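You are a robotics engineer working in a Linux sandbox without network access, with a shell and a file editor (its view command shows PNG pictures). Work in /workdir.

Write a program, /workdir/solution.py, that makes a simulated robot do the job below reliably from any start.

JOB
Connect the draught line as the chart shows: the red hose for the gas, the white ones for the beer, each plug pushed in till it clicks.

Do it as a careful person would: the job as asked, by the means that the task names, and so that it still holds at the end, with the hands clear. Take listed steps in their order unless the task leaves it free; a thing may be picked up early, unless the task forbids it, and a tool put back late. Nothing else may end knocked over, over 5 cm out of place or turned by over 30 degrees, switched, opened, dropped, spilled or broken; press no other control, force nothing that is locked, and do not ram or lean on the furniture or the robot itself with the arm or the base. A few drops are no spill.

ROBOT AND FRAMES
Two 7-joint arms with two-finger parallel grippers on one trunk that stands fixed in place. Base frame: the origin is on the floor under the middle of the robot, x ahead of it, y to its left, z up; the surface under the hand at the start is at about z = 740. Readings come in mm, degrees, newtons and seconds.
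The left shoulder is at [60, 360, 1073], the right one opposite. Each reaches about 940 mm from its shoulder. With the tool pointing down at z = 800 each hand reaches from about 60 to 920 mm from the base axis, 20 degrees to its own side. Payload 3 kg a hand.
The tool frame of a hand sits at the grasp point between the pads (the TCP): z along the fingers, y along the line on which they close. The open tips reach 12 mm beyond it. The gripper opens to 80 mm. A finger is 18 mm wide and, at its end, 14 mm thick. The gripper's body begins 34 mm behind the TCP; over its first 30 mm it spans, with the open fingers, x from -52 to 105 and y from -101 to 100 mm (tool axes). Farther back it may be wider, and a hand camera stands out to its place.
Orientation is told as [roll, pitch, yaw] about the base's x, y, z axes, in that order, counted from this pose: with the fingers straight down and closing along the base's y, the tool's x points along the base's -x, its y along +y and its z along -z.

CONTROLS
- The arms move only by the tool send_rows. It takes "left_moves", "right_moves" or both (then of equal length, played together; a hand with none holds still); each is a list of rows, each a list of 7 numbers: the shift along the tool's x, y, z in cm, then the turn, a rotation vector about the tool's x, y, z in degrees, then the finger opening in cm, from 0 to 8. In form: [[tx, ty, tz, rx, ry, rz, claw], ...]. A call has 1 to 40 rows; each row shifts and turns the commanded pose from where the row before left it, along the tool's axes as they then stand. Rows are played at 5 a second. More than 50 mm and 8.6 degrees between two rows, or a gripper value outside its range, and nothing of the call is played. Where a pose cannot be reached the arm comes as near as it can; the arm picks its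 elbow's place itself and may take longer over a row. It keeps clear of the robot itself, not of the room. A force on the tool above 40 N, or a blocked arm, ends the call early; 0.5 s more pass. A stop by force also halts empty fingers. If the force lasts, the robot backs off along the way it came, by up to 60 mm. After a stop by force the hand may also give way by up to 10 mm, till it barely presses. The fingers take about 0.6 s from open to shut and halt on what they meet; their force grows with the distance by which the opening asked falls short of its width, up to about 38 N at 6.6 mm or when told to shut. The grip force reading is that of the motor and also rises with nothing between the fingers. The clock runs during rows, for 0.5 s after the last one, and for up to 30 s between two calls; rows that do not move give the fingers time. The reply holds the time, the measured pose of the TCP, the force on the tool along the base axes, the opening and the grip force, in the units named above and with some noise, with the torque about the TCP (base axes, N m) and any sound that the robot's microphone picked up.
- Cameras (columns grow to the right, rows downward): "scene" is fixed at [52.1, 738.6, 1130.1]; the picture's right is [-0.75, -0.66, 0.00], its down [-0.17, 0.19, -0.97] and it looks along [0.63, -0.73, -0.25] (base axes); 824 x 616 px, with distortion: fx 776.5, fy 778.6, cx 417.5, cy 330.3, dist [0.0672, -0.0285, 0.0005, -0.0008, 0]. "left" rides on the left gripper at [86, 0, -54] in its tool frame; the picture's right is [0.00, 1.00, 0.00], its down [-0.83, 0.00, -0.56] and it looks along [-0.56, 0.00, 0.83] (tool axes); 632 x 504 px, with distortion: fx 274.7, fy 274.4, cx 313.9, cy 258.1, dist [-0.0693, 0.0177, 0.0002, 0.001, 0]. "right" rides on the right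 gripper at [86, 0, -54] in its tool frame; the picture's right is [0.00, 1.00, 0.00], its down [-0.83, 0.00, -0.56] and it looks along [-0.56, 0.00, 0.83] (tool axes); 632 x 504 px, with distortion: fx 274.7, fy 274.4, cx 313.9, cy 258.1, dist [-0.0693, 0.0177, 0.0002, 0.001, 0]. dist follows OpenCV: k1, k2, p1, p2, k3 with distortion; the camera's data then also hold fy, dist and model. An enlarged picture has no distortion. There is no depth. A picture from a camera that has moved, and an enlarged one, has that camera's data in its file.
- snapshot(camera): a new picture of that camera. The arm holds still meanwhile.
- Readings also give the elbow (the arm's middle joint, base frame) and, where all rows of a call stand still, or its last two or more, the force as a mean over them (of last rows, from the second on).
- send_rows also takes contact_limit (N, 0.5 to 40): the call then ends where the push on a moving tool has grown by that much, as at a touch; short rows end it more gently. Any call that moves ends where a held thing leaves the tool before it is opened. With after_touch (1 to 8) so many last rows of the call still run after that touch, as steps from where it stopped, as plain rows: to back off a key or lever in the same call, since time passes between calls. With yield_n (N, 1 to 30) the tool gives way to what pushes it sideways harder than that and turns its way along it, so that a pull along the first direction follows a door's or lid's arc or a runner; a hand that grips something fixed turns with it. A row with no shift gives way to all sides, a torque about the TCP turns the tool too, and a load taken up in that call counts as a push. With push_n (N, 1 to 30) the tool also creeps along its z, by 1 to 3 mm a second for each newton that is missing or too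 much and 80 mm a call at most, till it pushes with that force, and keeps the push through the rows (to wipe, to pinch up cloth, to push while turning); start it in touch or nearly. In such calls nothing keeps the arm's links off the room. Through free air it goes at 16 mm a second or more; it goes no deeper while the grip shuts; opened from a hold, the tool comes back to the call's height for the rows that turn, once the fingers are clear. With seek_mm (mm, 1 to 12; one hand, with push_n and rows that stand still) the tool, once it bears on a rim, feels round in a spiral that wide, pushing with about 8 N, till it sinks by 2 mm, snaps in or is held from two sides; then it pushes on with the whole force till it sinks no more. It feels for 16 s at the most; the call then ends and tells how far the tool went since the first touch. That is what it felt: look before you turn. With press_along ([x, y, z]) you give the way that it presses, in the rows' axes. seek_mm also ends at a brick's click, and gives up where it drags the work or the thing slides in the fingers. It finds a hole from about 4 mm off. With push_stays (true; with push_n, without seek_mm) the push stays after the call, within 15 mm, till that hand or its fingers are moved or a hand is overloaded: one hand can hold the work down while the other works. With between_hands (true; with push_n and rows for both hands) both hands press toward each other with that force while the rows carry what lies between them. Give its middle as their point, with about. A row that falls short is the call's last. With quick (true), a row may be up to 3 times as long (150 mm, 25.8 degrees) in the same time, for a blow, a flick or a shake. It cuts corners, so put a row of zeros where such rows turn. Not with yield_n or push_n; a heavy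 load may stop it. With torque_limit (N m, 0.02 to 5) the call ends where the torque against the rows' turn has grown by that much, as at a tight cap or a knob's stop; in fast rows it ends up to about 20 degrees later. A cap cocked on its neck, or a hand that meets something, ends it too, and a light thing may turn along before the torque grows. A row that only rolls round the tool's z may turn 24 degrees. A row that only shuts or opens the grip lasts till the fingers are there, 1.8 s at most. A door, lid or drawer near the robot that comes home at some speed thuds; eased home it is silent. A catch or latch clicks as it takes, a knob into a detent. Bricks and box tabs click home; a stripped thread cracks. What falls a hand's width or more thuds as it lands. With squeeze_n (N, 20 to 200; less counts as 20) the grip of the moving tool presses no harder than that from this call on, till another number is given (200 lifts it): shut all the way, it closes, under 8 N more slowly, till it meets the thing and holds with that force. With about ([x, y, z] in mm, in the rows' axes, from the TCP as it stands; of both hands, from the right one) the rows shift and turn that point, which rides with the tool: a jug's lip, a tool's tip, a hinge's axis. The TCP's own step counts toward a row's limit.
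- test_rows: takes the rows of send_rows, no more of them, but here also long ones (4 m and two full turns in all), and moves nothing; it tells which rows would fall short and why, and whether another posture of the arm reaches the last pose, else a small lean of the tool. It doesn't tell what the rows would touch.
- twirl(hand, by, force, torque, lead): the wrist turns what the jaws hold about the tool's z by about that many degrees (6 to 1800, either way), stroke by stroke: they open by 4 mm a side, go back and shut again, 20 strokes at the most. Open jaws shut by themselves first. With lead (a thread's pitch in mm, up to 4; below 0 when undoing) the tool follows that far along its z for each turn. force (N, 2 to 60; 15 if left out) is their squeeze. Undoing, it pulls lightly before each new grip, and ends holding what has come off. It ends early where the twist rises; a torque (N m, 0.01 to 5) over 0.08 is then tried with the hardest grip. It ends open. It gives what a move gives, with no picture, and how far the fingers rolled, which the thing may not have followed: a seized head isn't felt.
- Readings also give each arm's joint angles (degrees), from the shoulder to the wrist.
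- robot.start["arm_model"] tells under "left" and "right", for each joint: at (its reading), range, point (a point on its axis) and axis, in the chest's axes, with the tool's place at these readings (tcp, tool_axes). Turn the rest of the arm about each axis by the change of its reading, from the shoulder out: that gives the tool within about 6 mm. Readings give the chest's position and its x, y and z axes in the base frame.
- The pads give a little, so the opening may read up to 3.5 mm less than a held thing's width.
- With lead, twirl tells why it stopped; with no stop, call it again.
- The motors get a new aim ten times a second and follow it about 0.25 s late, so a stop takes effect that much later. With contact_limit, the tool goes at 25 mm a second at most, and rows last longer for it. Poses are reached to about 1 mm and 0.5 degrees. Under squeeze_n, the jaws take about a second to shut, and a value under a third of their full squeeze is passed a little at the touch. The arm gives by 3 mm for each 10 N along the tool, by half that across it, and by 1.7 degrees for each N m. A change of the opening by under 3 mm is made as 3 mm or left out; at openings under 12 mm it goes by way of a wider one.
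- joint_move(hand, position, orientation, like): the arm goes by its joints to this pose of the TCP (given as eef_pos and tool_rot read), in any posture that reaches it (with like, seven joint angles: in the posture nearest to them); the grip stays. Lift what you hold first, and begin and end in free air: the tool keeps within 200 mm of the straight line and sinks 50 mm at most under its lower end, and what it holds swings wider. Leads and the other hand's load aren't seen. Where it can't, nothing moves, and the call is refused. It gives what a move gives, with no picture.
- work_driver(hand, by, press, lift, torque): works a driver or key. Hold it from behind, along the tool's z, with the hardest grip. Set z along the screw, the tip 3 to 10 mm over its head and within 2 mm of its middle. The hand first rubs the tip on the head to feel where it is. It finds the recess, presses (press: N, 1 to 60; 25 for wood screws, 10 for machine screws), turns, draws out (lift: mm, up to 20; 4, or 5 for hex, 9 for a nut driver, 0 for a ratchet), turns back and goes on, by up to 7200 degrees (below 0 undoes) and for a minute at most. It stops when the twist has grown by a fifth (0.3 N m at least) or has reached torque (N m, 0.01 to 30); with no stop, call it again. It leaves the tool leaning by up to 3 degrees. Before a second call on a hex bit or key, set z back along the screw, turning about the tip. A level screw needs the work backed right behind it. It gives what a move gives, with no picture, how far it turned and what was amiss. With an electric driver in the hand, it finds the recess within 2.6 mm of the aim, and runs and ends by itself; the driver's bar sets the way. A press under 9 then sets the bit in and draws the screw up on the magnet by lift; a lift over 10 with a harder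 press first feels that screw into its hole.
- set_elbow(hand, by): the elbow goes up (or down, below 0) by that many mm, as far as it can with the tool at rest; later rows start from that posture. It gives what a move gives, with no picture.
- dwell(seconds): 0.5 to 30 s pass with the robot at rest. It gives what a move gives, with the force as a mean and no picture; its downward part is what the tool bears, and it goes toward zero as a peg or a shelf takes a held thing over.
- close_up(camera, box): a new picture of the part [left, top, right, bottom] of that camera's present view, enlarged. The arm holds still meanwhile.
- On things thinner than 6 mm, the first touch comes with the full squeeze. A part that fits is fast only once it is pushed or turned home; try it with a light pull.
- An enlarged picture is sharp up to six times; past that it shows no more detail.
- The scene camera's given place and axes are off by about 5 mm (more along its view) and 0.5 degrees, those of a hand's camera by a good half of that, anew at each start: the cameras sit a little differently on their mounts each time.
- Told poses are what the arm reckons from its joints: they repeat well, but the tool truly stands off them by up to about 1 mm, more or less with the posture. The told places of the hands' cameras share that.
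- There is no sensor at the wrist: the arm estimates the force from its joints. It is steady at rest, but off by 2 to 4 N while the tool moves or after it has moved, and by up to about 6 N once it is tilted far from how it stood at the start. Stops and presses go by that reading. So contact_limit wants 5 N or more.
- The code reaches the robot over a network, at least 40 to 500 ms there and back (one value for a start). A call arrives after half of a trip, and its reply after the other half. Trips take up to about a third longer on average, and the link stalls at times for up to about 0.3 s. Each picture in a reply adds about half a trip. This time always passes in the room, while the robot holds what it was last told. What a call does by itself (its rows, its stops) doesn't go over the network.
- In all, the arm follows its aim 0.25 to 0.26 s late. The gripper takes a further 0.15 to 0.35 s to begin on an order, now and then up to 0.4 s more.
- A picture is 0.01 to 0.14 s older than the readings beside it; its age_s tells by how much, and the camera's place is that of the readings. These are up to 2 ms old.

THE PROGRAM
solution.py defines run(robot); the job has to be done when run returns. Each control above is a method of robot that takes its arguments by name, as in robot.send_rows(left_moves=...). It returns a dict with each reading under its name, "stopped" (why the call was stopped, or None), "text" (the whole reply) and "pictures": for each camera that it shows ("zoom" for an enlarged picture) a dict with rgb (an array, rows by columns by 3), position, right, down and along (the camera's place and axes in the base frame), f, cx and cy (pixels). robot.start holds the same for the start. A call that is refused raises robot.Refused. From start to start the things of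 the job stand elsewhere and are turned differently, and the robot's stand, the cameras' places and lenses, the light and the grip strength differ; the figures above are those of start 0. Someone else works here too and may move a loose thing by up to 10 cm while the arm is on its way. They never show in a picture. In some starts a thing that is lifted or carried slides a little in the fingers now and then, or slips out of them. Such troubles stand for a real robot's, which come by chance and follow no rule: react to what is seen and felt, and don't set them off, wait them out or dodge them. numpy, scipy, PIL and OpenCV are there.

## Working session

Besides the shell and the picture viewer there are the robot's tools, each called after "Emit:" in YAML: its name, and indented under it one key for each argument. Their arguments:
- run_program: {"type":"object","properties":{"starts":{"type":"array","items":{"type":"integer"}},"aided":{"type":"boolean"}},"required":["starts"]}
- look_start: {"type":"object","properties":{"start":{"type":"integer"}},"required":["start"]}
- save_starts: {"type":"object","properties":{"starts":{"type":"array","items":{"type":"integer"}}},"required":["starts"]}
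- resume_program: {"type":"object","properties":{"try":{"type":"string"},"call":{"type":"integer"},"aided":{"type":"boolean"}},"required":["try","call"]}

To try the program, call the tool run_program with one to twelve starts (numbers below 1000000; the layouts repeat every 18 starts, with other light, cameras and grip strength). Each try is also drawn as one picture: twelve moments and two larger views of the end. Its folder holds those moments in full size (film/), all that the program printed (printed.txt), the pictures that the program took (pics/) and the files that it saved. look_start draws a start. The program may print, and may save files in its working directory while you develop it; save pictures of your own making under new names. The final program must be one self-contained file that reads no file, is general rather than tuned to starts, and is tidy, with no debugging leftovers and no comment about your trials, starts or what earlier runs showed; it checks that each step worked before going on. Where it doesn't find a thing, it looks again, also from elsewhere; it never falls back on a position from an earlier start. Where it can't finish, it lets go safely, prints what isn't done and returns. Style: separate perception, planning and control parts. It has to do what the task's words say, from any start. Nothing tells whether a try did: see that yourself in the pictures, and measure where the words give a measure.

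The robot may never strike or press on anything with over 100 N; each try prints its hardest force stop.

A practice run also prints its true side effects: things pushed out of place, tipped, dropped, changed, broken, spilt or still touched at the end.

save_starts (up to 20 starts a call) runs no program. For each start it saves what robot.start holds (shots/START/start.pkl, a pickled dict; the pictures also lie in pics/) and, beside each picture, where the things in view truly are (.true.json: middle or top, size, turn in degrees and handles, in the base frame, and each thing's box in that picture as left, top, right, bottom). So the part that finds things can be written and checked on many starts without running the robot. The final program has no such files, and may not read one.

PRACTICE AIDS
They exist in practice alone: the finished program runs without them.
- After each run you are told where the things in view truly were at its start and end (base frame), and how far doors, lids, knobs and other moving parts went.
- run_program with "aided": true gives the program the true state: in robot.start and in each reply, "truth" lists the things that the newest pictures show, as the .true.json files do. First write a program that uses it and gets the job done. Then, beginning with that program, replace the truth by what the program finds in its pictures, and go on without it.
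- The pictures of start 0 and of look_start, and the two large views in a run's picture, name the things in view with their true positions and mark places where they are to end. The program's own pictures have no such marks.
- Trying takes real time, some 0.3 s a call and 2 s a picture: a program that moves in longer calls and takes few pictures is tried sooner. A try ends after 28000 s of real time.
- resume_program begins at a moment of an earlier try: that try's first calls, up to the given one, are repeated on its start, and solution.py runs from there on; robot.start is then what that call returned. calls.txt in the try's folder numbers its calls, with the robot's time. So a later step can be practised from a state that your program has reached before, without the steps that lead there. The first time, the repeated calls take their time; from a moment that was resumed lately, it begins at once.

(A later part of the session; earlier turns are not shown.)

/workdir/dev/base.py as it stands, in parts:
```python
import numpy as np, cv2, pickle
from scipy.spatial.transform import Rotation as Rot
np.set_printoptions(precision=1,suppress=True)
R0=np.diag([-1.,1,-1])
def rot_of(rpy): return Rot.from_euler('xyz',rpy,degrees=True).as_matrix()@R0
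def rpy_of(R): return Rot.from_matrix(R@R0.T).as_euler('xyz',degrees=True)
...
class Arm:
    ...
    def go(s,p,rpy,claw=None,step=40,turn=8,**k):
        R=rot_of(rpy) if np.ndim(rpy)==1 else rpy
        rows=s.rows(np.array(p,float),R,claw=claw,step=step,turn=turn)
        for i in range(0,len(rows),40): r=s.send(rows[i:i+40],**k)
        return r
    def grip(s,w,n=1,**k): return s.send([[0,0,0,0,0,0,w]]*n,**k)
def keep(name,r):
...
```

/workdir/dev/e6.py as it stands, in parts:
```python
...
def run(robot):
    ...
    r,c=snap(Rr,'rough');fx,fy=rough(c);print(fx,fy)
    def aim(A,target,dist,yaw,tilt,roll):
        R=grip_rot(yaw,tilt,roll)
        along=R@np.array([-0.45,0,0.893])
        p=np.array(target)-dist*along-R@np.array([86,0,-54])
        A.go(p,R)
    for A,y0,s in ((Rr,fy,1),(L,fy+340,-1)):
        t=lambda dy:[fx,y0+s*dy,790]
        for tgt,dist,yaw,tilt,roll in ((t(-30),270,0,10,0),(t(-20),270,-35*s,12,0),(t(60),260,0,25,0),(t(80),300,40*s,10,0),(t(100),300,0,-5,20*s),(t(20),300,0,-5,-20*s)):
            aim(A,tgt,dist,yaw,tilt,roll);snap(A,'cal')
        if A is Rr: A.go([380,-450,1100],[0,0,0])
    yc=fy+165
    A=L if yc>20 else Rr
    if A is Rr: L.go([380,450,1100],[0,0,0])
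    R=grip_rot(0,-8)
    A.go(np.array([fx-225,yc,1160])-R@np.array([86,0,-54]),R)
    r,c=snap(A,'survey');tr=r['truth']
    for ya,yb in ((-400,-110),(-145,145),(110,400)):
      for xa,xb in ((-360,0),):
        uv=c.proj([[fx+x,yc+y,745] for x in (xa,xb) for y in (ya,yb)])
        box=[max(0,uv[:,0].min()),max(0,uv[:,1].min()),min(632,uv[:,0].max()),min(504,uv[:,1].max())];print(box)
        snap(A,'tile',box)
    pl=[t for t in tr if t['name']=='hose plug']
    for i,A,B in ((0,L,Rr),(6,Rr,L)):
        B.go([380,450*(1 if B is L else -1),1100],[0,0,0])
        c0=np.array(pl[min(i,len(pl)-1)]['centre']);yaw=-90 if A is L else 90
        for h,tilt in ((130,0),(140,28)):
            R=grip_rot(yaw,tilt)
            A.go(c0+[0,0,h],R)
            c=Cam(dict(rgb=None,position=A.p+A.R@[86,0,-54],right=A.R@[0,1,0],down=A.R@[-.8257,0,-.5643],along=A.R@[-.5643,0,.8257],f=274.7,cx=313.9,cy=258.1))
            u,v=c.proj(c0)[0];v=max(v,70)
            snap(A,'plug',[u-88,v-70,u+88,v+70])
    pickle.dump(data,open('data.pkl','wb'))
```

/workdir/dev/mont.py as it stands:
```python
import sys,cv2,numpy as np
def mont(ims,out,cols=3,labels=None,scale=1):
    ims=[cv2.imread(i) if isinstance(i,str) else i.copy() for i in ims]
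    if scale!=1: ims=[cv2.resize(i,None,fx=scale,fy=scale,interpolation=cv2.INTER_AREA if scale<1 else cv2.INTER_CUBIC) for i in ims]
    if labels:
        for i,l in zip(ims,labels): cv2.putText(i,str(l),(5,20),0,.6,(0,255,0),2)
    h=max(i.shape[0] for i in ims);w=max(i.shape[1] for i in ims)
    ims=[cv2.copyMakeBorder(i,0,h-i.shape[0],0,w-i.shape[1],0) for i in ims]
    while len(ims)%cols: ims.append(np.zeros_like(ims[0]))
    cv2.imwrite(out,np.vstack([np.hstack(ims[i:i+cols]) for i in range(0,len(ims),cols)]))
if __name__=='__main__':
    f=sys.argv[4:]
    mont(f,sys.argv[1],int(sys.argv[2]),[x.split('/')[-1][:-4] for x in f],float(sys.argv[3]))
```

Emit:
run_program:
  starts: [1,2,3]
  aided: true

```text
start 1: the program ran to its end; ended at 57 s after 44 calls; force stops 0; side effects: none; picture: runs/007_start1/film.png
truly, at the start (base frame, mm): red hose middle [579.0, 228.0, 744.0]; hose plug middle [540.0, 99.0, 748.0], turned -2.0 degrees; hose plug middle [596.0, 94.0, 748.0], turned -1.0 degrees; white hose middle [449.0, 239.0, 744.0]; hose plug middle [424.0, 115.0, 748.0], turned -8.0 degrees; hose plug middle [480.0, 107.0, 748.0], turned -6.0 degrees; white hose middle [588.0, -121.0, 744.0]; hose plug middle [514.0, -18.0, 748.0], turned 40.0 degrees; hose plug middle [560.0, 14.0, 748.0], turned 43.0 degrees; white hose middle [382.0, -263.0, 744.0]; hose plug middle [429.0, -137.0, 748.0], turned -30.0 degrees; hose plug middle [476.0, -167.0, 748.0], turned -29.0 degrees; stubby bottle middle [597.0, 357.0, 824.0], turned -15.0 degrees; notched divider middle [465.0, 345.0, 780.0], turned 0.0 degrees; stubby bottle middle [683.0, 357.0, 824.0], turned -65.0 degrees; stubby bottle middle [597.0, 443.0, 824.0], turned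 -40.0 degrees
truly, at the end (base frame, mm): red hose middle [579.0, 228.0, 744.0]; hose plug middle [540.0, 99.0, 748.0], turned -2.0 degrees; hose plug middle [596.0, 94.0, 748.0], turned -1.0 degrees; white hose middle [449.0, 239.0, 744.0]; hose plug middle [424.0, 115.0, 748.0], turned -8.0 degrees; hose plug middle [480.0, 107.0, 748.0], turned -6.0 degrees; white hose middle [588.0, -121.0, 744.0]; hose plug middle [514.0, -18.0, 748.0], turned 40.0 degrees; hose plug middle [560.0, 14.0, 748.0], turned 43.0 degrees; white hose middle [382.0, -263.0, 744.0]; hose plug middle [429.0, -137.0, 748.0], turned -30.0 degrees; hose plug middle [476.0, -167.0, 748.0], turned -29.0 degrees; notched divider middle [465.0, 345.0, 780.0], turned 0.0 degrees; thumb nut middle [412.0, 430.0, 747.0], turned -90.0 degrees; thumb nut middle [412.0, 485.0, 747.0], turned -90.0 degrees; locking peg middle [467.0, 446.0, 749.0], turned -90.0 degrees
 -1.4, 0.2] w 79.9 t 8.0 []
right [ 547.1 -147.7  938.6] [0.0, -24.8, 0.2] J [13, 4, 7, 142, -42, 13, 59] F [1.3, -0.9, 1.5] w 79.9 t 9.9 []
right [ 584.8 -182.8  992.9] [0.2, -9.8, 40.2] J [5, 2, 12, 130, 5, 38, -26] F [0.7, 1.4, -1.1] w 79.9 t 12.1 []
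right [ 620.  -182.4  994.7] [20.0, 4.8, 1.6] J [3, 12, 9, 115, 22, 55, -1] F [-0.7, 1.6, -0.3] w 79.9 t 14.2 []
right [ 620.1 -113.3  994.8] [-20.0, 4.7, -1.8] J [22, 23, 6, 96, -18, 75, 36] F [1.0, 0.0, 0.1] w 79.9 t 16.5 []
right [ 380.  -450.3 1100.1] [0.4, -0.4, 0.0] J [2, -42, -16, 151, -11, 70, -5] F [1.3, 1.4, 0.2] w 79.9 t 19.7 []
left [582.8 161.5 968.4] [0.1, -10.0, -0.1] J [13, 5, 8, 130, -7, 34, 27] F [-0.3, 1.0, -0.1] w 79.9 t 22.4 []
left [589.5 109.7 965.3] [-0.1, -12.2, 35.3] J [21, 11, 6, 121, -18, 42, 75] F [0.3, 1.0, -0.4] w 79.9 t 24.3 []
left [546.5  71.8 938.4] [0.1, -25.2, 0.0] J [24, 8, 5, 135, -43, 18, 68] F [0.7, 1.9, 0.3] w 79.9 t 26.2 []
left [584.6 106.8 991.6] [-0.3, -10.1, -40.3] J [8, 7, 17, 125, 1, 38, -16] F [1.0, 0.5, -1.5] w 79.9 t 28.5 []
left [619.9 106.2 994.1] [-20.3, 5.0, -1.7] J [5, 16, 15, 111, 20, 53, 6] F [0.0, -0.1, -1.2] w 79.9 t 30.6 []
left [619.9  38.4 994.9] [20.3, 4.5, 1.9] J [27, 30, 8, 84, -18, 81, 41] F [1.6, 0.7, 1.0] w 79.9 t 32.7 []
left [ 380.   450.7 1099.3] [-0.2, -0.3, -0.3] J [4, -43, -17, 151, -12, 70, -4] F [0.4, 0.1, 0.5] w 79.9 t 36.5 []
right [ 502.9  -42.  1094.8] [-0.3, 8.0, -0.1] J [21, 2, 13, 110, 3, 73, 33] F [0.7, -0.6, -0.2] w 79.9 t 39.4 []
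[0, np.float64(6.128279556703433), np.float64(250.60261875707369), np.float64(268.6058466546191)]
[np.float64(195.2269350792356), np.float64(6.191407573566977), np.float64(435.1175239369888), np.float64(268.9833658380769)]
[np.float64(378.07843150404545), np.float64(5.553690164114215), 632, np.float64(269.03457604111975)]
right [ 379.9 -450.3 1100.1] [0.4, 0.1, -0.1] J [2, -42, -16, 151, -11, 70, -5] F [1.3, 1.3, 0.5] w 79.9 t 43.2 []
left [538.9  98.7 878.3] [-0.2, 0.2, -90.2] J [34, 16, -6, 128, 2, 35, -63] F [0.9, 1.8, 0.0] w 79.9 t 46.3 []
left [539.7  98.8 888.1] [0.3, -28.2, -90.2] J [15, 14, 10, 132, 50, 30, -108] F [0.4, 0.9, -0.5] w 79.9 t 48.1 []
left [ 379.8  450.4 1099.9] [-0.1, -0.2, 0.2] J [-18, -40, 2, 151, 2, 69, -17] F [1.6, 0.2, -2.3] w 79.9 t 51.4 []
right [ 429.4 -137.6  878.9] [0.1, -0.2, 89.9] J [40, 1, -9, 150, 1, 27, -59] F [0.4, 0.4, 0.4] w 79.9 t 55.2 []
right [ 428.8 -137.   888.7] [0.0, -28.2, 90.1] J [38, 0, -9, 152, 62, 27, -117] F [1.3, 1.8, -0.1] w 79.9 t 56.9 []

start 2: the program ran to its end; ended at 57 s after 43 calls; force stops 0; side effects: none; picture: runs/007_start2/film.png
truly, at the start (base frame, mm): red hose middle [576.0, 358.0, 744.0]; hose plug middle [570.0, 230.0, 748.0], turned 23.0 degrees; hose plug middle [622.0, 250.0, 748.0], turned 20.0 degrees; white hose middle [442.0, 266.0, 744.0]; hose plug middle [447.0, 132.0, 748.0], turned 18.0 degrees; hose plug middle [501.0, 145.0, 748.0], turned 18.0 degrees; white hose middle [513.0, -42.0, 744.0]; hose plug middle [562.0, 84.0, 748.0], turned -28.0 degrees; hose plug middle [610.0, 51.0, 748.0], turned -28.0 degrees; white hose middle [471.0, -85.0, 746.0]; hose plug middle [439.0, 44.0, 748.0], turned 1.0 degrees; hose plug middle [500.0, 47.0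, 749.0], turned -23.0 degrees; notched divider middle [515.0, 445.0, 780.0], turned 0.0 degrees; stubby bottle middle [647.0, 457.0, 824.0], turned -15.0 degrees; stubby bottle middle [733.0, 457.0, 824.0], turned -65.0 degrees; stubby bottle middle [647.0, 543.0, 824.0], turned -40.0 degrees
truly, at the end (base frame, mm): red hose middle [576.0, 358.0, 744.0]; hose plug middle [570.0, 230.0, 748.0], turned 23.0 degrees; hose plug middle [622.0, 250.0, 748.0], turned 20.0 degrees; white hose middle [442.0, 266.0, 744.0]; hose plug middle [447.0, 132.0, 748.0], turned 18.0 degrees; hose plug middle [501.0, 145.0, 748.0], turned 18.0 degrees; white hose middle [513.0, -42.0, 744.0]; hose plug middle [562.0, 84.0, 748.0], turned -28.0 degrees; hose plug middle [610.0, 51.0, 748.0], turned -28.0 degrees; white hose middle [471.0, -85.0, 746.0]; hose plug middle [439.0, 44.0, 748.0], turned 1.0 degrees; hose plug middle [500.0, 47.0, 749.0], turned -23.0 degrees; notched divider middle [515.0, 445.0, 780.0], turned 0.0 degrees; thumb nut middle [462.0, 530.0, 747.0], turned -90.0 degrees; thumb nut middle [462.0, 585.0, 747.0], turned -90.0 degrees; locking peg middle [517.0, 546.0, 749.0], turned -90.0 degrees
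8, 0.4] w 80.1 t 6.0 []
right [633.7 -79.  966. ] [0.0, -12.0, -35.3] J [27, 19, 0, 109, -15, 46, 73] F [-2.4, -3.7, 0.8] w 80.1 t 8.4 []
right [590.4 -40.5 938.5] [0.1, -25.3, 0.1] J [30, 15, 0, 125, -37, 20, 63] F [0.1, -2.1, 0.7] w 80.1 t 10.7 []
right [628.  -74.9 992.8] [0.1, -10.1, 40.4] J [8, 15, 18, 113, -3, 41, -11] F [-0.1, -0.7, -0.7] w 80.1 t 13.2 []
right [664.1 -74.6 994.8] [20.1, 4.6, 1.8] J [5, 24, 17, 99, 16, 55, 11] F [-0.1, -3.3, -2.1] w 80.1 t 15.6 []
right [663.5  -6.4 994.7] [-19.8, 4.6, -1.8] J [29, 43, 6, 64, -17, 88, 39] F [-0.5, -2.6, 0.3] w 80.1 t 18.1 []
right [ 379.3 -449.9 1099.9] [0.0, -0.1, -0.1] J [2, -42, -16, 151, -11, 70, -5] F [-1.4, -2.8, -0.4] w 80.1 t 22.3 []
left [626.  268.9 967.9] [-0.2, -9.8, 0.1] J [6, 7, 2, 127, -3, 34, 11] F [0.3, -0.8, 0.0] w 80.1 t 24.9 []
left [633.3 217.2 965.4] [0.1, -11.8, 35.3] J [16, 11, 0, 122, -14, 39, 61] F [-0.4, -0.8, 0.9] w 80.1 t 27.1 []
left [590.1 179.3 938.4] [0.0, -25.0, 0.1] J [17, 7, -1, 138, -35, 11, 49] F [-0.2, 1.2, -0.6] w 80.1 t 29.6 []
left [627.8 213.8 992.1] [-0.1, -10.1, -40.3] J [1, 8, 12, 123, 4, 39, -29] F [-0.2, -0.4, -1.2] w 80.1 t 32.1 []
left [663.2 212.8 994.6] [-19.8, 4.8, -1.5] J [0, 18, 10, 106, 20, 58, -2] F [-0.6, 1.3, -0.7] w 80.1 t 34.5 []
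left [663.5 145.1 994. ] [20.2, 4.6, 1.9] J [20, 27, 4, 89, -18, 76, 32] F [-0.5, -1.9, -0.5] w 80.1 t 37.0 []
left [ 546.6   64.6 1093.7] [0.2, 8.0, -0.1] J [19, 7, 11, 105, 2, 75, 29] F [0.0, -0.1, -1.0] w 80.1 t 39.3 []
[0, np.float64(8.26307281500803), np.float64(250.00139376468428), np.float64(270.08794578245846)]
[np.float64(193.73573165925882), np.float64(8.3568363126993), np.float64(433.0507174117977), np.float64(270.1014454797457)]
[np.float64(377.28597297253305), np.float64(7.709254064181891), 632, np.float64(269.7517188881193)]
right [ 380.1 -449.5 1099.7] [0.1, -0.2, -0.1] J [2, -42, -16, 151, -11, 70, -5] F [0.3, -2.2, -0.5] w 80.1 t 42.1 []
left [569.8 230.3 878. ] [0.1, 0.0, -90.3] J [4, 14, 9, 132, -4, 33, -73] F [1.0, -0.2, 1.2] w 80.1 t 45.4 []
left [568.8 229.9 887.8] [0.2, -27.8, -90.2] J [-13, 14, 23, 133, 39, 35, -114] F [0.2, 0.5, -0.4] w 80.1 t 47.4 []
left [ 379.9  450.5 1099.9] [0.1, -0.1, 0.0] J [-38, -43, 19, 151, 13, 70, -28] F [-0.6, -1.5, -1.0] w 80.1 t 51.1 []
right [438.2  44.4 877.4] [0.0, 0.0, 90.1] J [41, 17, 5, 126, -2, 35, -41] F [1.0, -2.4, 0.4] w 80.1 t 54.7 []
right [438.8  44.4 887.7] [0.0, -28.3, 90.3] J [18, 16, 29, 135, 50, 15, -91] F [0.9, -3.0, -2.8] w 80.1 t 56.9 []

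start 3: the program ran to its end; ended at 48 s after 43 calls; force stops 0; side effects: none; picture: runs/007_start3/film.png
truly, at the start (base frame, mm): red hose middle [577.0, 343.0, 744.0]; hose plug middle [609.0, 213.0, 748.0], turned 30.0 degrees; hose plug middle [659.0, 236.0, 748.0], turned 32.0 degrees; white hose middle [609.0, 254.0, 752.0]; hose plug middle [521.0, 153.0, 748.0], turned -17.0 degrees; hose plug middle [572.0, 128.0, 748.0], turned -30.0 degrees; white hose middle [697.0, -199.0, 744.0]; hose plug middle [662.0, -70.0, 748.0], turned 7.0 degrees; hose plug middle [717.0, -67.0, 748.0], turned 7.0 degrees; white hose middle [561.0, -106.0, 744.0]; hose plug middle [493.0, 10.0, 748.0], turned 22.0 degrees; hose plug middle [547.0, 27.0, 748.0], turned 22.0 degrees; notched divider middle [565.0, 445.0, 780.0], turned 0.0 degrees; stubby bottle middle [697.0, 457.0, 824.0], turned -15.0 degrees; thumb nut middle [512.0, 530.0, 747.0], turned -90.0 degrees; locking peg middle [567.0, 546.0, 749.0], turned -90.0 degrees
truly, at the end (base frame, mm): red hose middle [577.0, 343.0, 744.0]; hose plug middle [609.0, 213.0, 748.0], turned 30.0 degrees; hose plug middle [659.0, 236.0, 748.0], turned 32.0 degrees; white hose middle [609.0, 254.0, 752.0]; hose plug middle [521.0, 153.0, 748.0], turned -17.0 degrees; hose plug middle [572.0, 128.0, 748.0], turned -30.0 degrees; white hose middle [697.0, -199.0, 744.0]; hose plug middle [662.0, -70.0, 748.0], turned 7.0 degrees; hose plug middle [717.0, -67.0, 748.0], turned 7.0 degrees; white hose middle [561.0, -106.0, 744.0]; hose plug middle [493.0, 10.0, 748.0], turned 22.0 degrees; hose plug middle [547.0, 27.0, 748.0], turned 22.0 degrees; notched divider middle [565.0, 445.0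, 780.0], turned 0.0 degrees; thumb nut middle [512.0, 530.0, 747.0], turned -90.0 degrees; locking peg middle [567.0, 546.0, 749.0], turned -90.0 degrees; stubby bottle middle [697.0, 457.0, 824.0], turned -15.0 degrees
1, 1.0, 1.1] w 79.9 t 5.2 []
right [685.2 -82.7 965.8] [0.0, -12.1, -35.1] J [28, 26, -3, 99, -12, 49, 68] F [-1.2, -0.1, 0.7] w 79.9 t 6.9 []
right [640.8 -43.9 938.7] [0.1, -25.0, -0.1] J [31, 21, -2, 116, -29, 22, 54] F [-2.1, 0.2, 0.3] w 79.9 t 8.7 []
right [678.9 -78.7 992.1] [0.0, -10.1, 40.4] J [7, 23, 18, 102, -5, 45, -13] F [-0.9, 1.3, 0.2] w 79.9 t 10.5 []
right [714.7 -78.2 993.9] [20.1, 4.7, 1.6] J [5, 33, 17, 85, 12, 60, 12] F [-1.2, 2.0, 0.8] w 79.9 t 12.4 []
right [713.2 -10.2 993.5] [-20.0, 4.5, -1.7] J [32, 64, 0, 27, -14, 103, 31] F [-0.1, 0.8, 1.4] w 79.9 t 14.7 []
right [ 381.  -450.2 1099.5] [0.0, -0.2, 0.2] J [-9, -40, -5, 151, -3, 69, -12] F [-1.3, 0.8, 1.2] w 79.9 t 19.7 []
left [677.7 266.2 968.5] [-0.1, -9.8, 0.0] J [4, 15, 4, 116, -4, 38, 11] F [-1.1, 0.8, 2.8] w 79.9 t 22.2 []
left [685.4 214.3 966.1] [0.1, -12.1, 35.2] J [17, 19, -2, 111, -12, 42, 58] F [0.4, 0.4, 1.0] w 79.9 t 23.9 []
left [641.3 175.7 938.5] [-0.1, -25.2, 0.1] J [17, 14, -1, 129, -28, 13, 42] F [-0.9, 0.3, 4.0] w 79.9 t 25.7 []
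left [679.  211.1 992.7] [-0.2, -10.2, -40.1] J [-4, 16, 18, 112, 0, 42, -27] F [-1.2, 0.5, 1.5] w 79.9 t 27.6 []
left [714.7 210.5 995.1] [-20.2, 4.7, -1.7] J [-5, 27, 15, 93, 15, 62, 0] F [0.9, -0.4, 2.7] w 79.9 t 29.4 []
left [714.8 141.2 994.7] [20.2, 4.7, 1.9] J [19, 38, 5, 73, -19, 82, 29] F [0.2, -1.2, -1.1] w 79.9 t 31.4 []
left [ 597.1   61.9 1094.6] [0.0, 7.6, -0.1] J [16, 15, 13, 94, 0, 77, 29] F [0.8, -0.1, 0.6] w 79.9 t 33.2 []
[0, np.float64(2.8962449626698117), np.float64(250.05055563990203), np.float64(266.83727979376334)]
[np.float64(193.19883709392522), np.float64(2.81789479857963), np.float64(434.28198103650334), np.float64(266.8363219624609)]
[np.float64(377.47910954440374), np.float64(2.203221785643251), 632, np.float64(266.70972090770476)]
right [ 381.  -450.1 1099.5] [0.0, -0.2, 0.2] J [-9, -40, -5, 151, -3, 69, -12] F [0.1, 0.3, 0.1] w 79.9 t 35.1 []
left [607.8 213.6 877.3] [0.0, 0.1, -90.2] J [-1, 20, 16, 123, -9, 37, -68] F [-0.8, 0.5, -0.1] w 79.9 t 38.2 []
left [609.  213.1 887.7] [0.0, -28.2, -90.3] J [-23, 22, 34, 125, 28, 34, -105] F [0.8, -0.2, 2.7] w 79.9 t 39.6 []
left [ 380.3  450.5 1100.1] [-0.1, 0.1, 0.1] J [-47, -45, 26, 150, 19, 72, -33] F [1.3, -0.9, 0.5] w 79.9 t 42.7 []
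right [492.6   9.8 877. ] [0.1, 0.4, 90.1] J [25, 20, 15, 122, -9, 37, -43] F [-0.6, 1.1, 1.1] w 79.9 t 46.1 []
right [492.6  10.3 887.3] [-0.3, -28.1, 90.5] J [-3, 21, 42, 133, 31, 16, -84] F [-0.5, 1.7, 0.1] w 79.9 t 47.5 []
```

```bash
cd /workdir; df -h . | tail -1; D=$(ls -d runs/*start3 | tail -1); python3 dev/mont.py view/m.png 6 .5 $(ls $D/pics/*.png | grep -v 000_)
```

```text
/dev/vda        252G  1.7G   80G   3% /
```

View /workdir/view/m.png

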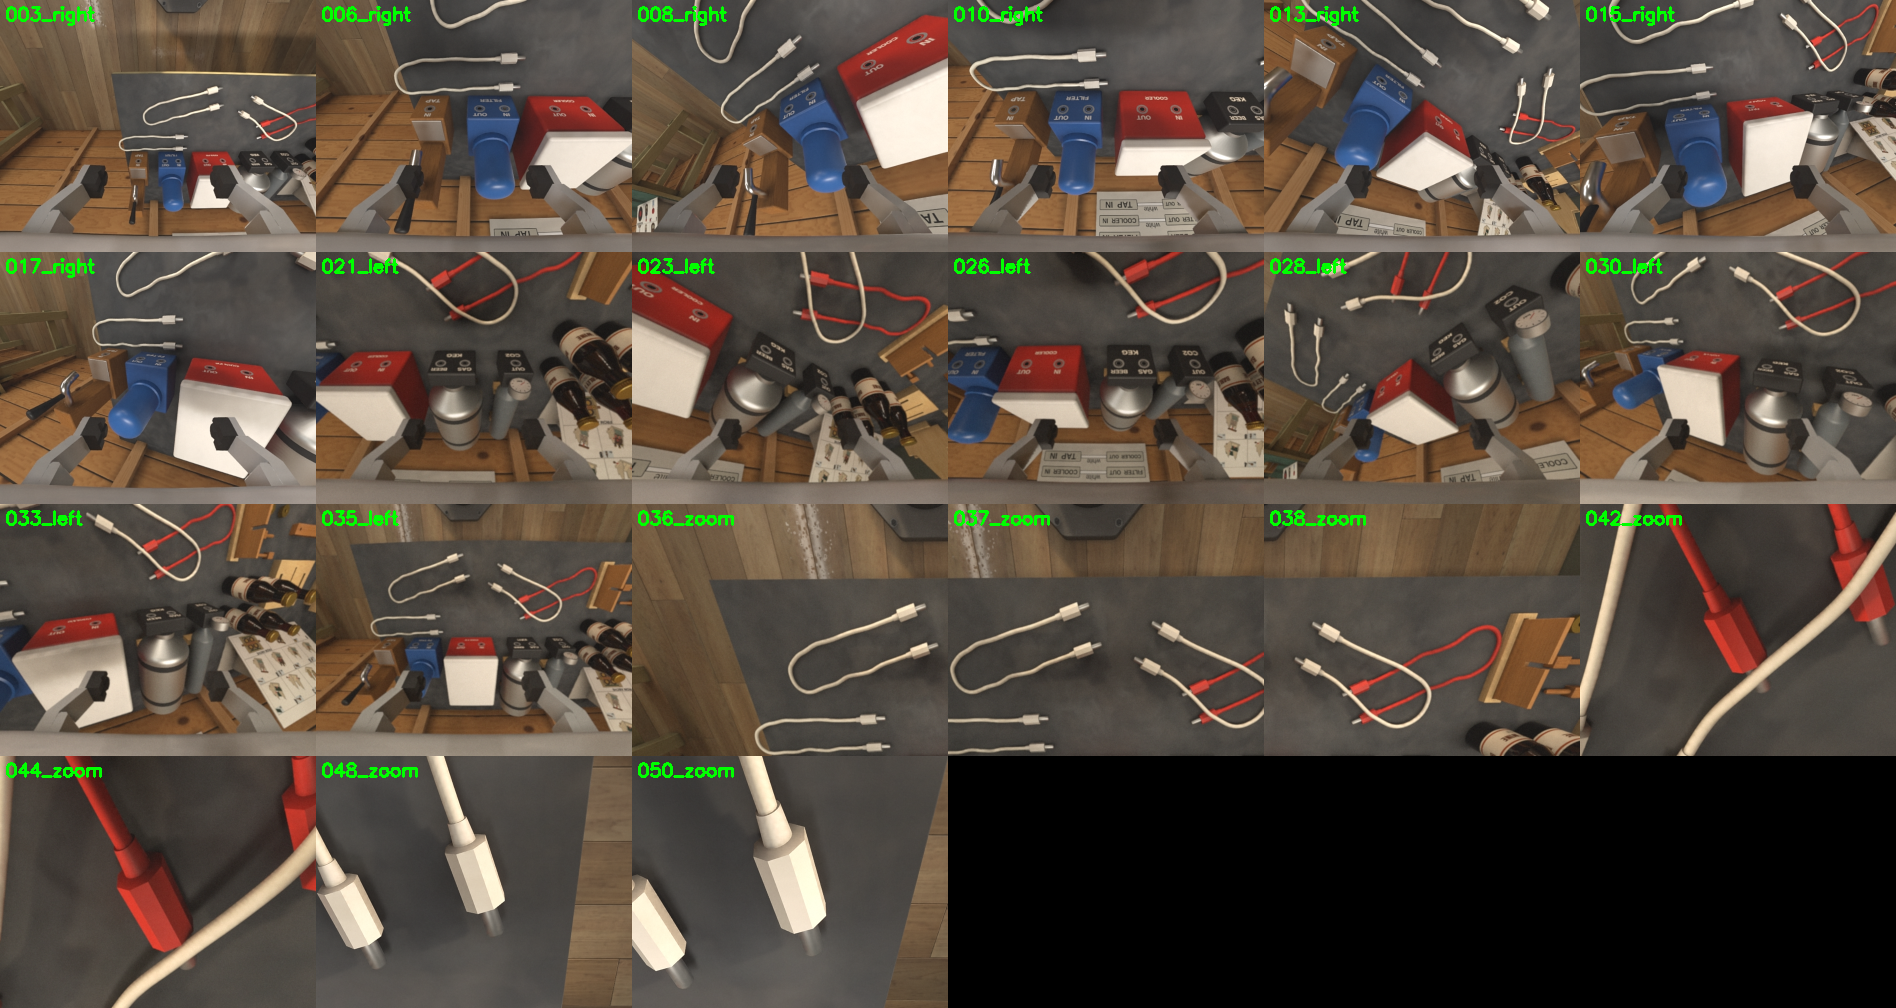

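```bash
cd /workdir; cat > dev/kin.py <<'EOF'
import numpy as np
from scipy.spatial.transform import Rotation as Rot
class Kin:
    def __init__(s,model,chest):
        s.at=np.array(model['at'],float);s.lim=np.array(model['range'],float)
        s.pt=np.array(model['point'],float)+chest
        s.ax=np.array(model['axis'],float);s.ax/=np.linalg.norm(s.ax,axis=1,keepdims=True)
        s.tcp=np.array(model['tcp'],float)+chest;s.Rt=np.array(model['tool_axes'],float).T
    def fk(s,q):
        Rs=Rot.from_rotvec(s.ax*np.radians(q-s.at)[:,None]).as_matrix()
        R=np.eye(3);t=np.zeros(3);pts=[];axs=[]
        for Ri,a,p in zip(Rs,s.ax,s.pt):
            pts.append(R@p+t);axs.append(R@a)
            t=t+R@(p-Ri@p);R=R@Ri
        return R@s.tcp+t,R@s.Rt,np.array(pts),np.array(axs)
    def step(s,q,p,R,bias=0.):
        pc,Rc,pts,axs=s.fk(q)
        J=np.vstack([np.cross(axs,pc-pts).T/300,axs.T])
        e=np.r_[(p-pc)/300,Rot.from_matrix(R@Rc.T).as_rotvec()]
        Ji=J.T@np.linalg.inv(J@J.T+1e-4*np.eye(6))
        pull=np.zeros(7);pull[2]=-np.radians(q[2])*bias
        dq=Ji@e+(np.eye(7)-Ji@J)@pull
        dq*=min(1,.35/max(abs(dq).max(),1e-9))
        return np.clip(q+np.degrees(dq),s.lim[:,0]+3,s.lim[:,1]-3),np.linalg.norm(e)*300
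    def ik(s,p,R,q,bias=.5,n=40):
        q=np.array(q,float)
        for i in range(n): q,e=s.step(q,p,R,bias)
        return q,e
EOF
python3 - <<'EOF'
import re
s=open('/workdir/dev/base.py').read()
s=s.replace("import numpy as np, cv2, pickle\n","import numpy as np, cv2, pickle\nLOG=open('log.txt','w')\ndef print(*a): LOG.write(' '.join(map(str,a))+'\\n');LOG.flush()\n")
s=s.replace("    def grip(s,w","""    def jump(s,p,R):
        p=np.array(p,float)
        k=Kin(s.robot.start['arm_model'][s.side],np.array(s.robot.start['chest position']))
        sg=1 if s.side=='right' else -1
        az=sg*np.degrees(np.arctan2(p[1]-k.pt[0,1],p[0]-k.pt[0,0]));yaw=rpy_of(R)[2]
        q,e=k.ik(p,R,[az,10,0,120,0,50,az-sg*yaw])
        try:
            r=s.robot.joint_move(hand=s.side,position=[float(v) for v in p],orientation=[float(v) for v in rpy_of(R)],like=[float(v) for v in q])
        except s.robot.Refused as x:
            print('REFUSED',x,q,e);return s.go(p,R)
        s.sh['last']=r;s.cp=p;s.cR=R
        extra=[l for l in r['text'].split('\\n') if not l.startswith(('t:','left_','right_','chest','left joints','right joints'))]
        print('jump',s.side,p,s.p,r[s.side+'_tool_rot'],q,round(e,1),r[s.side+'_joint angles'],r['t'],extra)
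    def grip(s,w""")
open('/workdir/dev/base.py','w').write(s)
s=open('/workdir/dev/e6.py').read()
s=s.replace("((t(-30),270,0,10,0),(t(-20),270,-35*s,12,0),(t(60),260,0,25,0),(t(80),300,40*s,10,0),(t(100),300,0,-5,20*s),(t(20),300,0,-5,-20*s))",
"((t(-20),270,0,25,0),(t(-50),260,-30*s,22,0),(t(110),260,0,28,0),(t(80),280,35*s,22,0),(t(100),280,0,12,22*s),(t(0),280,0,12,-22*s))")
s=s.replace("        A.go(p,R)\n","        A.jump(p,R)\n").replace("A.go(c0+[0,0,h],R)","A.jump(c0+[0,0,h],R)").replace("A.go(np.array([fx-225","A.jump(np.array([fx-225")
s=s.replace("for ya,yb in ((-400,-110),(-145,145),(110,400)):","for ya,yb in ((-375,10),(-10,375)):").replace("((-360,0),)","((-335,0),)")
s=s.replace("    pickle.dump(data","    print(robot.test_rows(right_moves=[[0,0,-5,0,0,0,8],[0,0,0,0,0,90,8],[-30,0,0,0,0,0,8],[-60,0,0,0,0,0,8]]))\n    print(robot.test_rows(right_moves=[[0,0,-5,0,0,0,8]]))\n    pickle.dump(data")
open('/workdir/dev/e6.py','w').write(s)
EOF
cat dev/base.py dev/cam.py dev/kin.py dev/e6.py > solution.py
```

```text
(no output)
```

Emit:
run_program:
  starts: [6,7,10,11,14,17]
  aided: true

```text
start 6: the program ran to its end; ended at 51 s after 44 calls; force stops 0; side effects: none; picture: runs/008_start6/film.png
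truly, at the start (base frame, mm): red hose middle [481.0, 192.0, 744.0]; hose plug middle [532.0, 68.0, 748.0], turned 38.0 degrees; hose plug middle [578.0, 100.0, 748.0], turned 39.0 degrees; white hose middle [477.0, 340.0, 745.0]; hose plug middle [469.0, 219.0, 748.0], turned -92.0 degrees; hose plug middle [534.0, 215.0, 748.0], turned -6.0 degrees; white hose middle [604.0, -114.0, 744.0]; hose plug middle [550.0, -4.0, 748.0], turned 35.0 degrees; hose plug middle [599.0, 24.0, 748.0], turned 37.0 degrees; white hose middle [439.0, -168.0, 744.0]; hose plug middle [383.0, -45.0, 748.0], turned 16.0 degrees; hose plug middle [438.0, -34.0, 748.0], turned 16.0 degrees; stubby bottle middle [597.0, 457.0, 824.0], turned -15.0 degrees; stubby bottle middle [683.0, 457.0, 824.0], turned -65.0 degrees; stubby bottle middle [597.0, 543.0, 824.0], turned -40.0 degrees; notched divider middle [465.0, 445.0, 780.0], turned 0.0 degrees
truly, at the end (base frame, mm): red hose middle [481.0, 192.0, 744.0]; hose plug middle [532.0, 68.0, 748.0], turned 38.0 degrees; hose plug middle [578.0, 100.0, 748.0], turned 39.0 degrees; white hose middle [477.0, 340.0, 745.0]; hose plug middle [469.0, 219.0, 748.0], turned -92.0 degrees; hose plug middle [534.0, 215.0, 748.0], turned -6.0 degrees; white hose middle [604.0, -114.0, 744.0]; hose plug middle [550.0, -4.0, 748.0], turned 35.0 degrees; hose plug middle [599.0, 24.0, 748.0], turned 37.0 degrees; white hose middle [439.0, -168.0, 744.0]; hose plug middle [383.0, -45.0, 748.0], turned 16.0 degrees; hose plug middle [438.0, -34.0, 748.0], turned 16.0 degrees; notched divider middle [465.0, 445.0, 780.0], turned 0.0 degrees; thumb nut middle [412.0, 530.0, 747.0], turned -90.0 degrees; stubby bottle middle [597.0, 457.0,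 824.0], turned -15.0 degrees; locking peg middle [467.0, 546.0, 749.0], turned -90.0 degrees

start 7: the program ran to its end; ended at 54 s after 44 calls; force stops 0; side effects: none; picture: runs/008_start7/film.png
truly, at the start (base frame, mm): red hose middle [679.0, 256.0, 744.0]; hose plug middle [653.0, 124.0, 748.0], turned 4.0 degrees; hose plug middle [709.0, 125.0, 748.0], turned 4.0 degrees; white hose middle [488.0, 384.0, 744.0]; hose plug middle [513.0, 252.0, 748.0], turned 27.0 degrees; hose plug middle [565.0, 273.0, 748.0], turned 27.0 degrees; white hose middle [598.0, -89.0, 747.0]; hose plug middle [624.0, 42.0, 749.0], turned -157.0 degrees; hose plug middle [667.0, 25.0, 748.0], turned 158.0 degrees; white hose middle [543.0, -95.0, 744.0]; hose plug middle [518.0, 37.0, 748.0], turned 7.0 degrees; hose plug middle [561.0, 35.0, 748.0], turned 12.0 degrees; notched divider middle [565.0, 495.0, 780.0], turned 0.0 degrees; stubby bottle middle [697.0, 507.0, 824.0], turned -15.0 degrees; thumb nut middle [512.0, 580.0, 747.0], turned -90.0 degrees; locking peg middle [567.0, 596.0, 749.0], turned -90.0 degrees
truly, at the end (base frame, mm): red hose middle [679.0, 256.0, 744.0]; hose plug middle [653.0, 124.0, 748.0], turned 4.0 degrees; hose plug middle [709.0, 125.0, 748.0], turned 4.0 degrees; white hose middle [488.0, 384.0, 744.0]; hose plug middle [513.0, 252.0, 748.0], turned 27.0 degrees; hose plug middle [565.0, 273.0, 748.0], turned 27.0 degrees; white hose middle [598.0, -89.0, 747.0]; hose plug middle [624.0, 42.0, 749.0], turned -157.0 degrees; hose plug middle [667.0, 25.0, 748.0], turned 158.0 degrees; white hose middle [543.0, -95.0, 744.0]; hose plug middle [518.0, 37.0, 748.0], turned 7.0 degrees; hose plug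 middle [561.0, 35.0, 748.0], turned 12.0 degrees; notched divider middle [565.0, 495.0, 780.0], turned 0.0 degrees; thumb nut middle [512.0, 580.0, 747.0], turned -90.0 degrees; thumb nut middle [512.0, 635.0, 747.0], turned -90.0 degrees; locking peg middle [567.0, 596.0, 749.0], turned -90.0 degrees

start 10: the program ran to its end; ended at 56 s after 44 calls; force stops 0; side effects: none; picture: runs/008_start10/film.png
truly, at the start (base frame, mm): red hose middle [722.0, 279.0, 744.0]; hose plug middle [672.0, 154.0, 748.0], turned -6.0 degrees; hose plug middle [728.0, 145.0, 748.0], turned -6.0 degrees; white hose middle [600.0, 247.0, 744.0]; hose plug middle [542.0, 125.0, 748.0], turned -10.0 degrees; hose plug middle [596.0, 112.0, 748.0], turned -9.0 degrees; white hose middle [685.0, -181.0, 747.0]; hose plug middle [724.0, -52.0, 749.0], turned -40.0 degrees; hose plug middle [766.0, -77.0, 749.0], turned -53.0 degrees; white hose middle [684.0, -136.0, 746.0]; hose plug middle [576.0, -55.0, 749.0], turned -49.0 degrees; hose plug middle [623.0, -16.0, 748.0], turned 49.0 degrees; notched divider middle [615.0, 445.0, 780.0], turned 0.0 degrees; stubby bottle middle [747.0, 457.0, 824.0], turned -15.0 degrees; thumb nut middle [562.0, 530.0, 747.0], turned -90.0 degrees; locking peg middle [617.0, 546.0, 749.0], turned -90.0 degrees
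truly, at the end (base frame, mm): red hose middle [722.0, 279.0, 744.0]; hose plug middle [672.0, 154.0, 748.0], turned -6.0 degrees; hose plug middle [728.0, 145.0, 748.0], turned -6.0 degrees; white hose middle [600.0, 247.0, 744.0]; hose plug middle [542.0, 125.0, 748.0], turned -10.0 degrees; hose plug middle [596.0, 112.0, 748.0], turned -9.0 degrees; white hose middle [685.0, -181.0, 747.0]; hose plug middle [724.0, -52.0, 749.0], turned -40.0 degrees; hose plug middle [766.0, -77.0, 749.0], turned -53.0 degrees; white hose middle [684.0, -136.0, 746.0]; hose plug middle [576.0, -55.0, 749.0], turned -49.0 degrees; hose plug middle [623.0, -16.0, 748.0], turned 49.0 degrees; notched divider middle [615.0, 445.0, 780.0], turned 0.0 degrees; thumb nut middle [562.0, 530.0, 747.0], turned -90.0 degrees; thumb nut middle [562.0, 585.0, 747.0], turned -90.0 degrees; locking peg middle [617.0, 546.0, 749.0], turned -90.0 degrees

start 11: the program ran to its end; ended at 72 s after 45 calls; force stops 0; side effects: none; picture: runs/008_start11/film.png
truly, at the start (base frame, mm): red hose middle [664.0, 126.0, 751.0]; hose plug middle [654.0, -8.0, 748.0], turned 14.0 degrees; hose plug middle [709.0, 0.0, 748.0], turned 21.0 degrees; white hose middle [680.0, 252.0, 744.0]; hose plug middle [575.0, 169.0, 748.0], turned -36.0 degrees; hose plug middle [617.0, 133.0, 748.0], turned -28.0 degrees; white hose middle [684.0, -228.0, 744.0]; hose plug middle [660.0, -99.0, 748.0], turned 3.0 degrees; hose plug middle [707.0, -94.0, 748.0], turned 6.0 degrees; white hose middle [583.0, -285.0, 745.0]; hose plug middle [549.0, -166.0, 751.0], turned -62.0 degrees; hose plug middle [581.0, -153.0, 748.0], turned 168.0 degrees; notched divider middle [615.0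, 345.0, 780.0], turned 0.0 degrees; stubby bottle middle [751.0, 366.0, 824.0], turned -17.0 degrees; thumb nut middle [562.0, 430.0, 747.0], turned -90.0 degrees; locking peg middle [617.0, 446.0, 749.0], turned -90.0 degrees
truly, at the end (base frame, mm): red hose middle [664.0, 126.0, 751.0]; hose plug middle [654.0, -8.0, 748.0], turned 14.0 degrees; hose plug middle [709.0, 0.0, 748.0], turned 21.0 degrees; white hose middle [680.0, 252.0, 744.0]; hose plug middle [575.0, 169.0, 748.0], turned -36.0 degrees; hose plug middle [617.0, 133.0, 748.0], turned -28.0 degrees; white hose middle [684.0, -228.0, 744.0]; hose plug middle [660.0, -99.0, 748.0], turned 3.0 degrees; hose plug middle [707.0, -94.0, 748.0], turned 6.0 degrees; white hose middle [583.0, -285.0, 745.0]; hose plug middle [549.0, -166.0, 751.0], turned -62.0 degrees; hose plug middle [581.0, -153.0, 748.0], turned 168.0 degrees; thumb nut middle [562.0, 430.0, 747.0], turned -90.0 degrees; notched divider middle [615.0, 345.0, 780.0], turned 0.0 degrees

start 14: the program ran to its end; ended at 61 s after 44 calls; force stops 0; side effects: none; picture: runs/008_start14/film.png
truly, at the start (base frame, mm): red hose middle [696.0, 418.0, 744.0]; hose plug middle [688.0, 302.0, 748.0], turned 15.0 degrees; hose plug middle [743.0, 306.0, 748.0], turned 5.0 degrees; white hose middle [638.0, 315.0, 748.0]; hose plug middle [563.0, 206.0, 748.0], turned -24.0 degrees; hose plug middle [613.0, 181.0, 748.0], turned -7.0 degrees; white hose middle [706.0, 23.0, 748.0]; hose plug middle [660.0, 148.0, 748.0], turned 27.0 degrees; hose plug middle [715.0, 156.0, 748.0], turned 127.0 degrees; white hose middle [643.0, -144.0, 744.0]; hose plug middle [636.0, -10.0, 748.0], turned -5.0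 degrees; hose plug middle [691.0, -19.0, 748.0], turned 12.0 degrees; notched divider middle [615.0, 495.0, 780.0], turned 0.0 degrees
truly, at the end (base frame, mm): red hose middle [696.0, 418.0, 744.0]; hose plug middle [688.0, 302.0, 748.0], turned 15.0 degrees; hose plug middle [743.0, 306.0, 748.0], turned 5.0 degrees; white hose middle [638.0, 315.0, 748.0]; hose plug middle [563.0, 206.0, 748.0], turned -24.0 degrees; hose plug middle [613.0, 181.0, 748.0], turned -7.0 degrees; white hose middle [706.0, 23.0, 748.0]; hose plug middle [660.0, 148.0, 748.0], turned 27.0 degrees; hose plug middle [715.0, 156.0, 748.0], turned 127.0 degrees; white hose middle [643.0, -144.0, 744.0]; hose plug middle [636.0, -10.0, 748.0], turned -5.0 degrees; hose plug middle [691.0, -19.0, 748.0], turned 12.0 degrees; notched divider middle [615.0, 495.0, 780.0], turned 0.0 degrees; thumb nut middle [562.0, 580.0, 747.0], turned -90.0 degrees; mini keg middle [940.0, 275.0, 805.0], turned 0.0 degrees; thumb nut middle [562.0, 635.0, 747.0], turned -90.0 degrees

start 17: the program ran to its end; ended at 63 s after 45 calls; force stops 0; side effects: none; picture: runs/008_start17/film.png
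truly, at the start (base frame, mm): red hose middle [586.0, 163.0, 744.0]; hose plug middle [527.0, 43.0, 748.0], turned -11.0 degrees; hose plug middle [582.0, 29.0, 748.0], turned -10.0 degrees; white hose middle [447.0, 218.0, 744.0]; hose plug middle [392.0, 96.0, 748.0], turned -9.0 degrees; hose plug middle [446.0, 84.0, 748.0], turned -9.0 degrees; white hose middle [468.0, -176.0, 746.0]; hose plug middle [524.0, -53.0, 748.0], turned -35.0 degrees; hose plug middle [569.0, -88.0, 748.0], turned -28.0 degrees; white hose middle [413.0, -193.0, 745.0]; hose plug middle [401.0, -58.0, 748.0], turned 0.0 degrees; hose plug middle [446.0, -66.0, 749.0], turned -89.0 degrees; stubby bottle middle [597.0, 407.0, 824.0], turned -15.0 degrees; stubby bottle middle [683.0, 407.0, 824.0], turned -65.0 degrees; mini keg middle [790.0, 175.0, 805.0], turned 0.0 degrees; stubby bottle middle [597.0, 493.0, 824.0], turned -40.0 degrees
truly, at the end (base frame, mm): red hose middle [586.0, 163.0, 744.0]; hose plug middle [527.0, 43.0, 748.0], turned -11.0 degrees; hose plug middle [582.0, 29.0, 748.0], turned -10.0 degrees; white hose middle [447.0, 218.0, 744.0]; hose plug middle [392.0, 96.0, 748.0], turned -9.0 degrees; hose plug middle [446.0, 84.0, 748.0], turned -9.0 degrees; white hose middle [468.0, -176.0, 746.0]; hose plug middle [524.0, -53.0, 748.0], turned -35.0 degrees; hose plug middle [569.0, -88.0, 748.0], turned -28.0 degrees; white hose middle [413.0, -193.0, 745.0]; hose plug middle [401.0, -58.0, 748.0], turned 0.0 degrees; hose plug middle [446.0, -66.0, 749.0], turned -89.0 degrees; notched divider middle [465.0, 395.0, 780.0], turned 0.0 degrees; thumb nut middle [412.0, 480.0, 747.0], turned -90.0 degrees; stubby bottle middle [597.0, 493.0, 824.0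], turned -40.0 degrees; stubby bottle middle [597.0, 407.0, 824.0], turned -15.0 degrees
```

```bash
cd /workdir; D=$(ls -d runs/*start11 | tail -1); cut -c1-700 $D/log.txt | tail -22; grep -h REFUSED runs/008*/log.txt | cut -c1-250
```

```text
jump right [ 708.1 -181.4  956.8] [ 708.2 -181.5  957.6] [-0.1, -21.9, 35.2] [ 15.2  21.2   0.  114.3  17.6  24.7 -34.5] 0.0 [13.7, 21.2, 1.5, 114.3, 16.4, 24.8, -33.9] 15.5 []
jump right [ 718.8 -166.7  960.1] [ 718.3 -166.2  959.7] [22.7, -11.3, -4.6] [ 14.3  24.2   0.  107.2  31.9  35.   -7.6] 0.0 [12.8, 24.1, 1.6, 107.5, 31.5, 34.5, -7.5] 17.8 []
jump right [ 718.8 -129.2  960.1] [ 719.  -129.1  959.7] [-22.4, -11.2, 4.7] [ 24.6  31.9  -0.   91.5 -29.7  58.   38.5] 0.0 [24.9, 31.9, -0.5, 91.7, -29.4, 57.6, 38.3] 21.2 []
right [ 380.  -450.1 1099.3] [0.3, -0.3, -0.2] J [4, -43, -17, 151, -12, 70, -4] F [-1.7, -0.3, 0.4] w 79.9 t 25.2 []
jump left [687.4 162.  944.6] [687.3 161.8 944.4] [0.1, -24.8, -0.1] [ 16.8  20.1  -0.  119.4 -23.5  17.8  37.8] 0.0 [16.7, 20.2, 0.1, 119.3, -23.5, 18.1, 37.7] 28.1 []
jump left [715.9 144.3 943.6] [715.6 144.4 943.2] [0.1, -21.9, 30.0] [ 20.4  27.   -0.  104.4 -28.2  37.6  71.3] 0.0 [21.0, 27.1, -0.6, 104.4, -27.8, 37.7, 71.1] 30.6 []
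jump left [687.6  32.  932.8] [687.8  31.  932.6] [0.1, -27.8, 0.0] [ 27.5  28.6  -0.  107.3 -34.4  22.5  57. ] 0.0 [27.3, 28.7, 0.3, 107.0, -34.4, 23.0, 57.0] 32.6 []
jump left [708.1 125.4 956.8] [707.9 125.6 956.9] [0.0, -22.0, -34.9] [ 19.8  23.6   0.  110.9  13.6  24.8 -26.5] 0.0 [19.1, 23.5, 0.7, 111.1, 12.9, 24.7, -26.0] 36.2 []
jump left [718.8 110.8 960.1] [718.6 110.9 959.4] [-22.3, -11.0, 4.6] [ 19.   26.5   0.  104.1  30.   33.9  -1.5] 0.0 [17.6, 26.6, 1.5, 104.1, 28.8, 33.7, -0.7] 38.5 []
jump left [718.8  73.3 960.1] [718.7  72.8 960.3] [22.6, -11.0, -4.4] [ 29.   36.7  -0.   83.3 -28.3  62.7  40.4] 0.0 [29.1, 36.9, -0.1, 82.9, -28.2, 63.2, 40.5] 41.4 []
left [ 379.2  450.5 1099.8] [0.0, -0.3, -0.1] J [5, -43, -18, 151, -13, 70, -3] F [-1.7, 0.1, 1.6] w 79.9 t 45.9 []
jump right [ 651.3  -33.  1094.6] [ 651.   -32.7 1094.3] [-0.3, 7.8, -0.2] [27.9 28.   0.  74.6  3.7 84.5 27.3] 0.0 [25.8, 27.9, 3.0, 74.8, 2.1, 84.3, 28.3] 49.2 []
[np.float64(19.958877512468177), np.float64(28.349317136993307), np.float64(322.9066790227161), np.float64(268.09367179734556)]
[np.float64(306.63335949795766), np.float64(28.436172700468774), np.float64(614.5076782449089), np.float64(268.09853623028647)]
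right [ 379.7 -450.7 1099.1] [0.4, -0.1, 0.2] J [5, -43, -19, 151, -13, 70, -3] F [-0.2, -0.7, -0.2] w 79.9 t 54.3 []
jump left [654.  -8. 878.] [653.9  -8.5 878.3] [-0.1, -0.1, -90.0] [ 31.8  38.9  -0.   90.8   0.   50.3 -58.2] 0.0 [30.5, 39.0, 1.5, 90.7, -1.0, 50.4, -57.6] 57.8 []
jump left [654.  -8. 888.] [654.   -7.4 888. ] [0.3, -28.2, -90.2] [ 28.5  34.4   0.  100.7  41.6  38.4 -93.2] 0.0 [26.3, 34.3, 2.6, 101.1, 40.2, 37.4, -92.8] 60.4 []
left [ 379.6  450.1 1099.6] [0.0, -0.2, -0.1] J [-3, -41, -10, 151, -7, 69, -8] F [-1.0, 0.5, 0.7] w 79.9 t 65.0 []
jump right [ 549. -166.  881.] [ 549.1 -165.7  880.9] [-0.1, 0.2, 90.0] [ 21.6  13.7  -0.  132.3  -0.   34.  -68.4] 0.0 [21.5, 13.8, 0.2, 132.3, -0.5, 33.9, -67.9] 67.9 []
jump right [ 549. -166.  891.] [ 549.  -165.8  890.9] [0.1, -28.0, 90.0] [  17.5   12.1    0.   134.1   50.2   35.6 -114.6] 0.0 [15.8, 12.2, 1.7, 134.1, 49.6, 35.5, -114.2] 70.7 []
{'stopped': None, 'text': 'right hand would fall short: row 4 (row 4: the arm is stretched; short by 587.0 mm and 0.0 degrees; no clear posture reaches the last pose from here)', 'right hand would fall short': 'row 4 (row 4: the arm is stretched; short by 587.0 mm and 0.0 degrees; no clear posture reaches the last pose from here)', 'truth': [{'name': 'red hose', 'centre': [664.0, 126.0, 751.0], 'corners': [[689.0, 203.0, 748.0], [621.0, 194.0, 758.0], [650.0, 17.0, 748.0], [706.0, 24.0, 748.0]], 'top_z': 760.0}, {'name': 'hose plug', 'centre': [654.0, -8.0, 748.0], 'size': [17.0, 17.0, 53.0], 'yaw': 14.0, 'tilt': 90, 'foot_top_z': [740.0, 757.0]}, {'name': 'hose plug', 'centre': [709.0, 0.0,
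{'stopped': None, 'text': 'every row is in reach', 'every row is in reach': '', 'truth': [{'name': 'red hose', 'centre': [664.0, 126.0, 751.0], 'corners': [[689.0, 203.0, 748.0], [621.0, 194.0, 758.0], [650.0, 17.0, 748.0], [706.0, 24.0, 748.0]], 'top_z': 760.0}, {'name': 'hose plug', 'centre': [654.0, -8.0, 748.0], 'size': [17.0, 17.0, 53.0], 'yaw': 14.0, 'tilt': 90, 'foot_top_z': [740.0, 757.0]}, {'name': 'hose plug', 'centre': [709.0, 0.0, 748.0], 'size': [17.0, 17.0, 53.0], 'yaw': 21.0, 'tilt': 90, 'foot_top_z': [740.0, 757.0]}, {'name': 'white hose', 'centre': [680.0, 252.0, 744.0], 'corners': [[718.0, 336.0, 743.0], [590.0, 188.0, 748.0], [633.0, 152.0, 748.0], [748.0, 316.0, 743.0]], 
```

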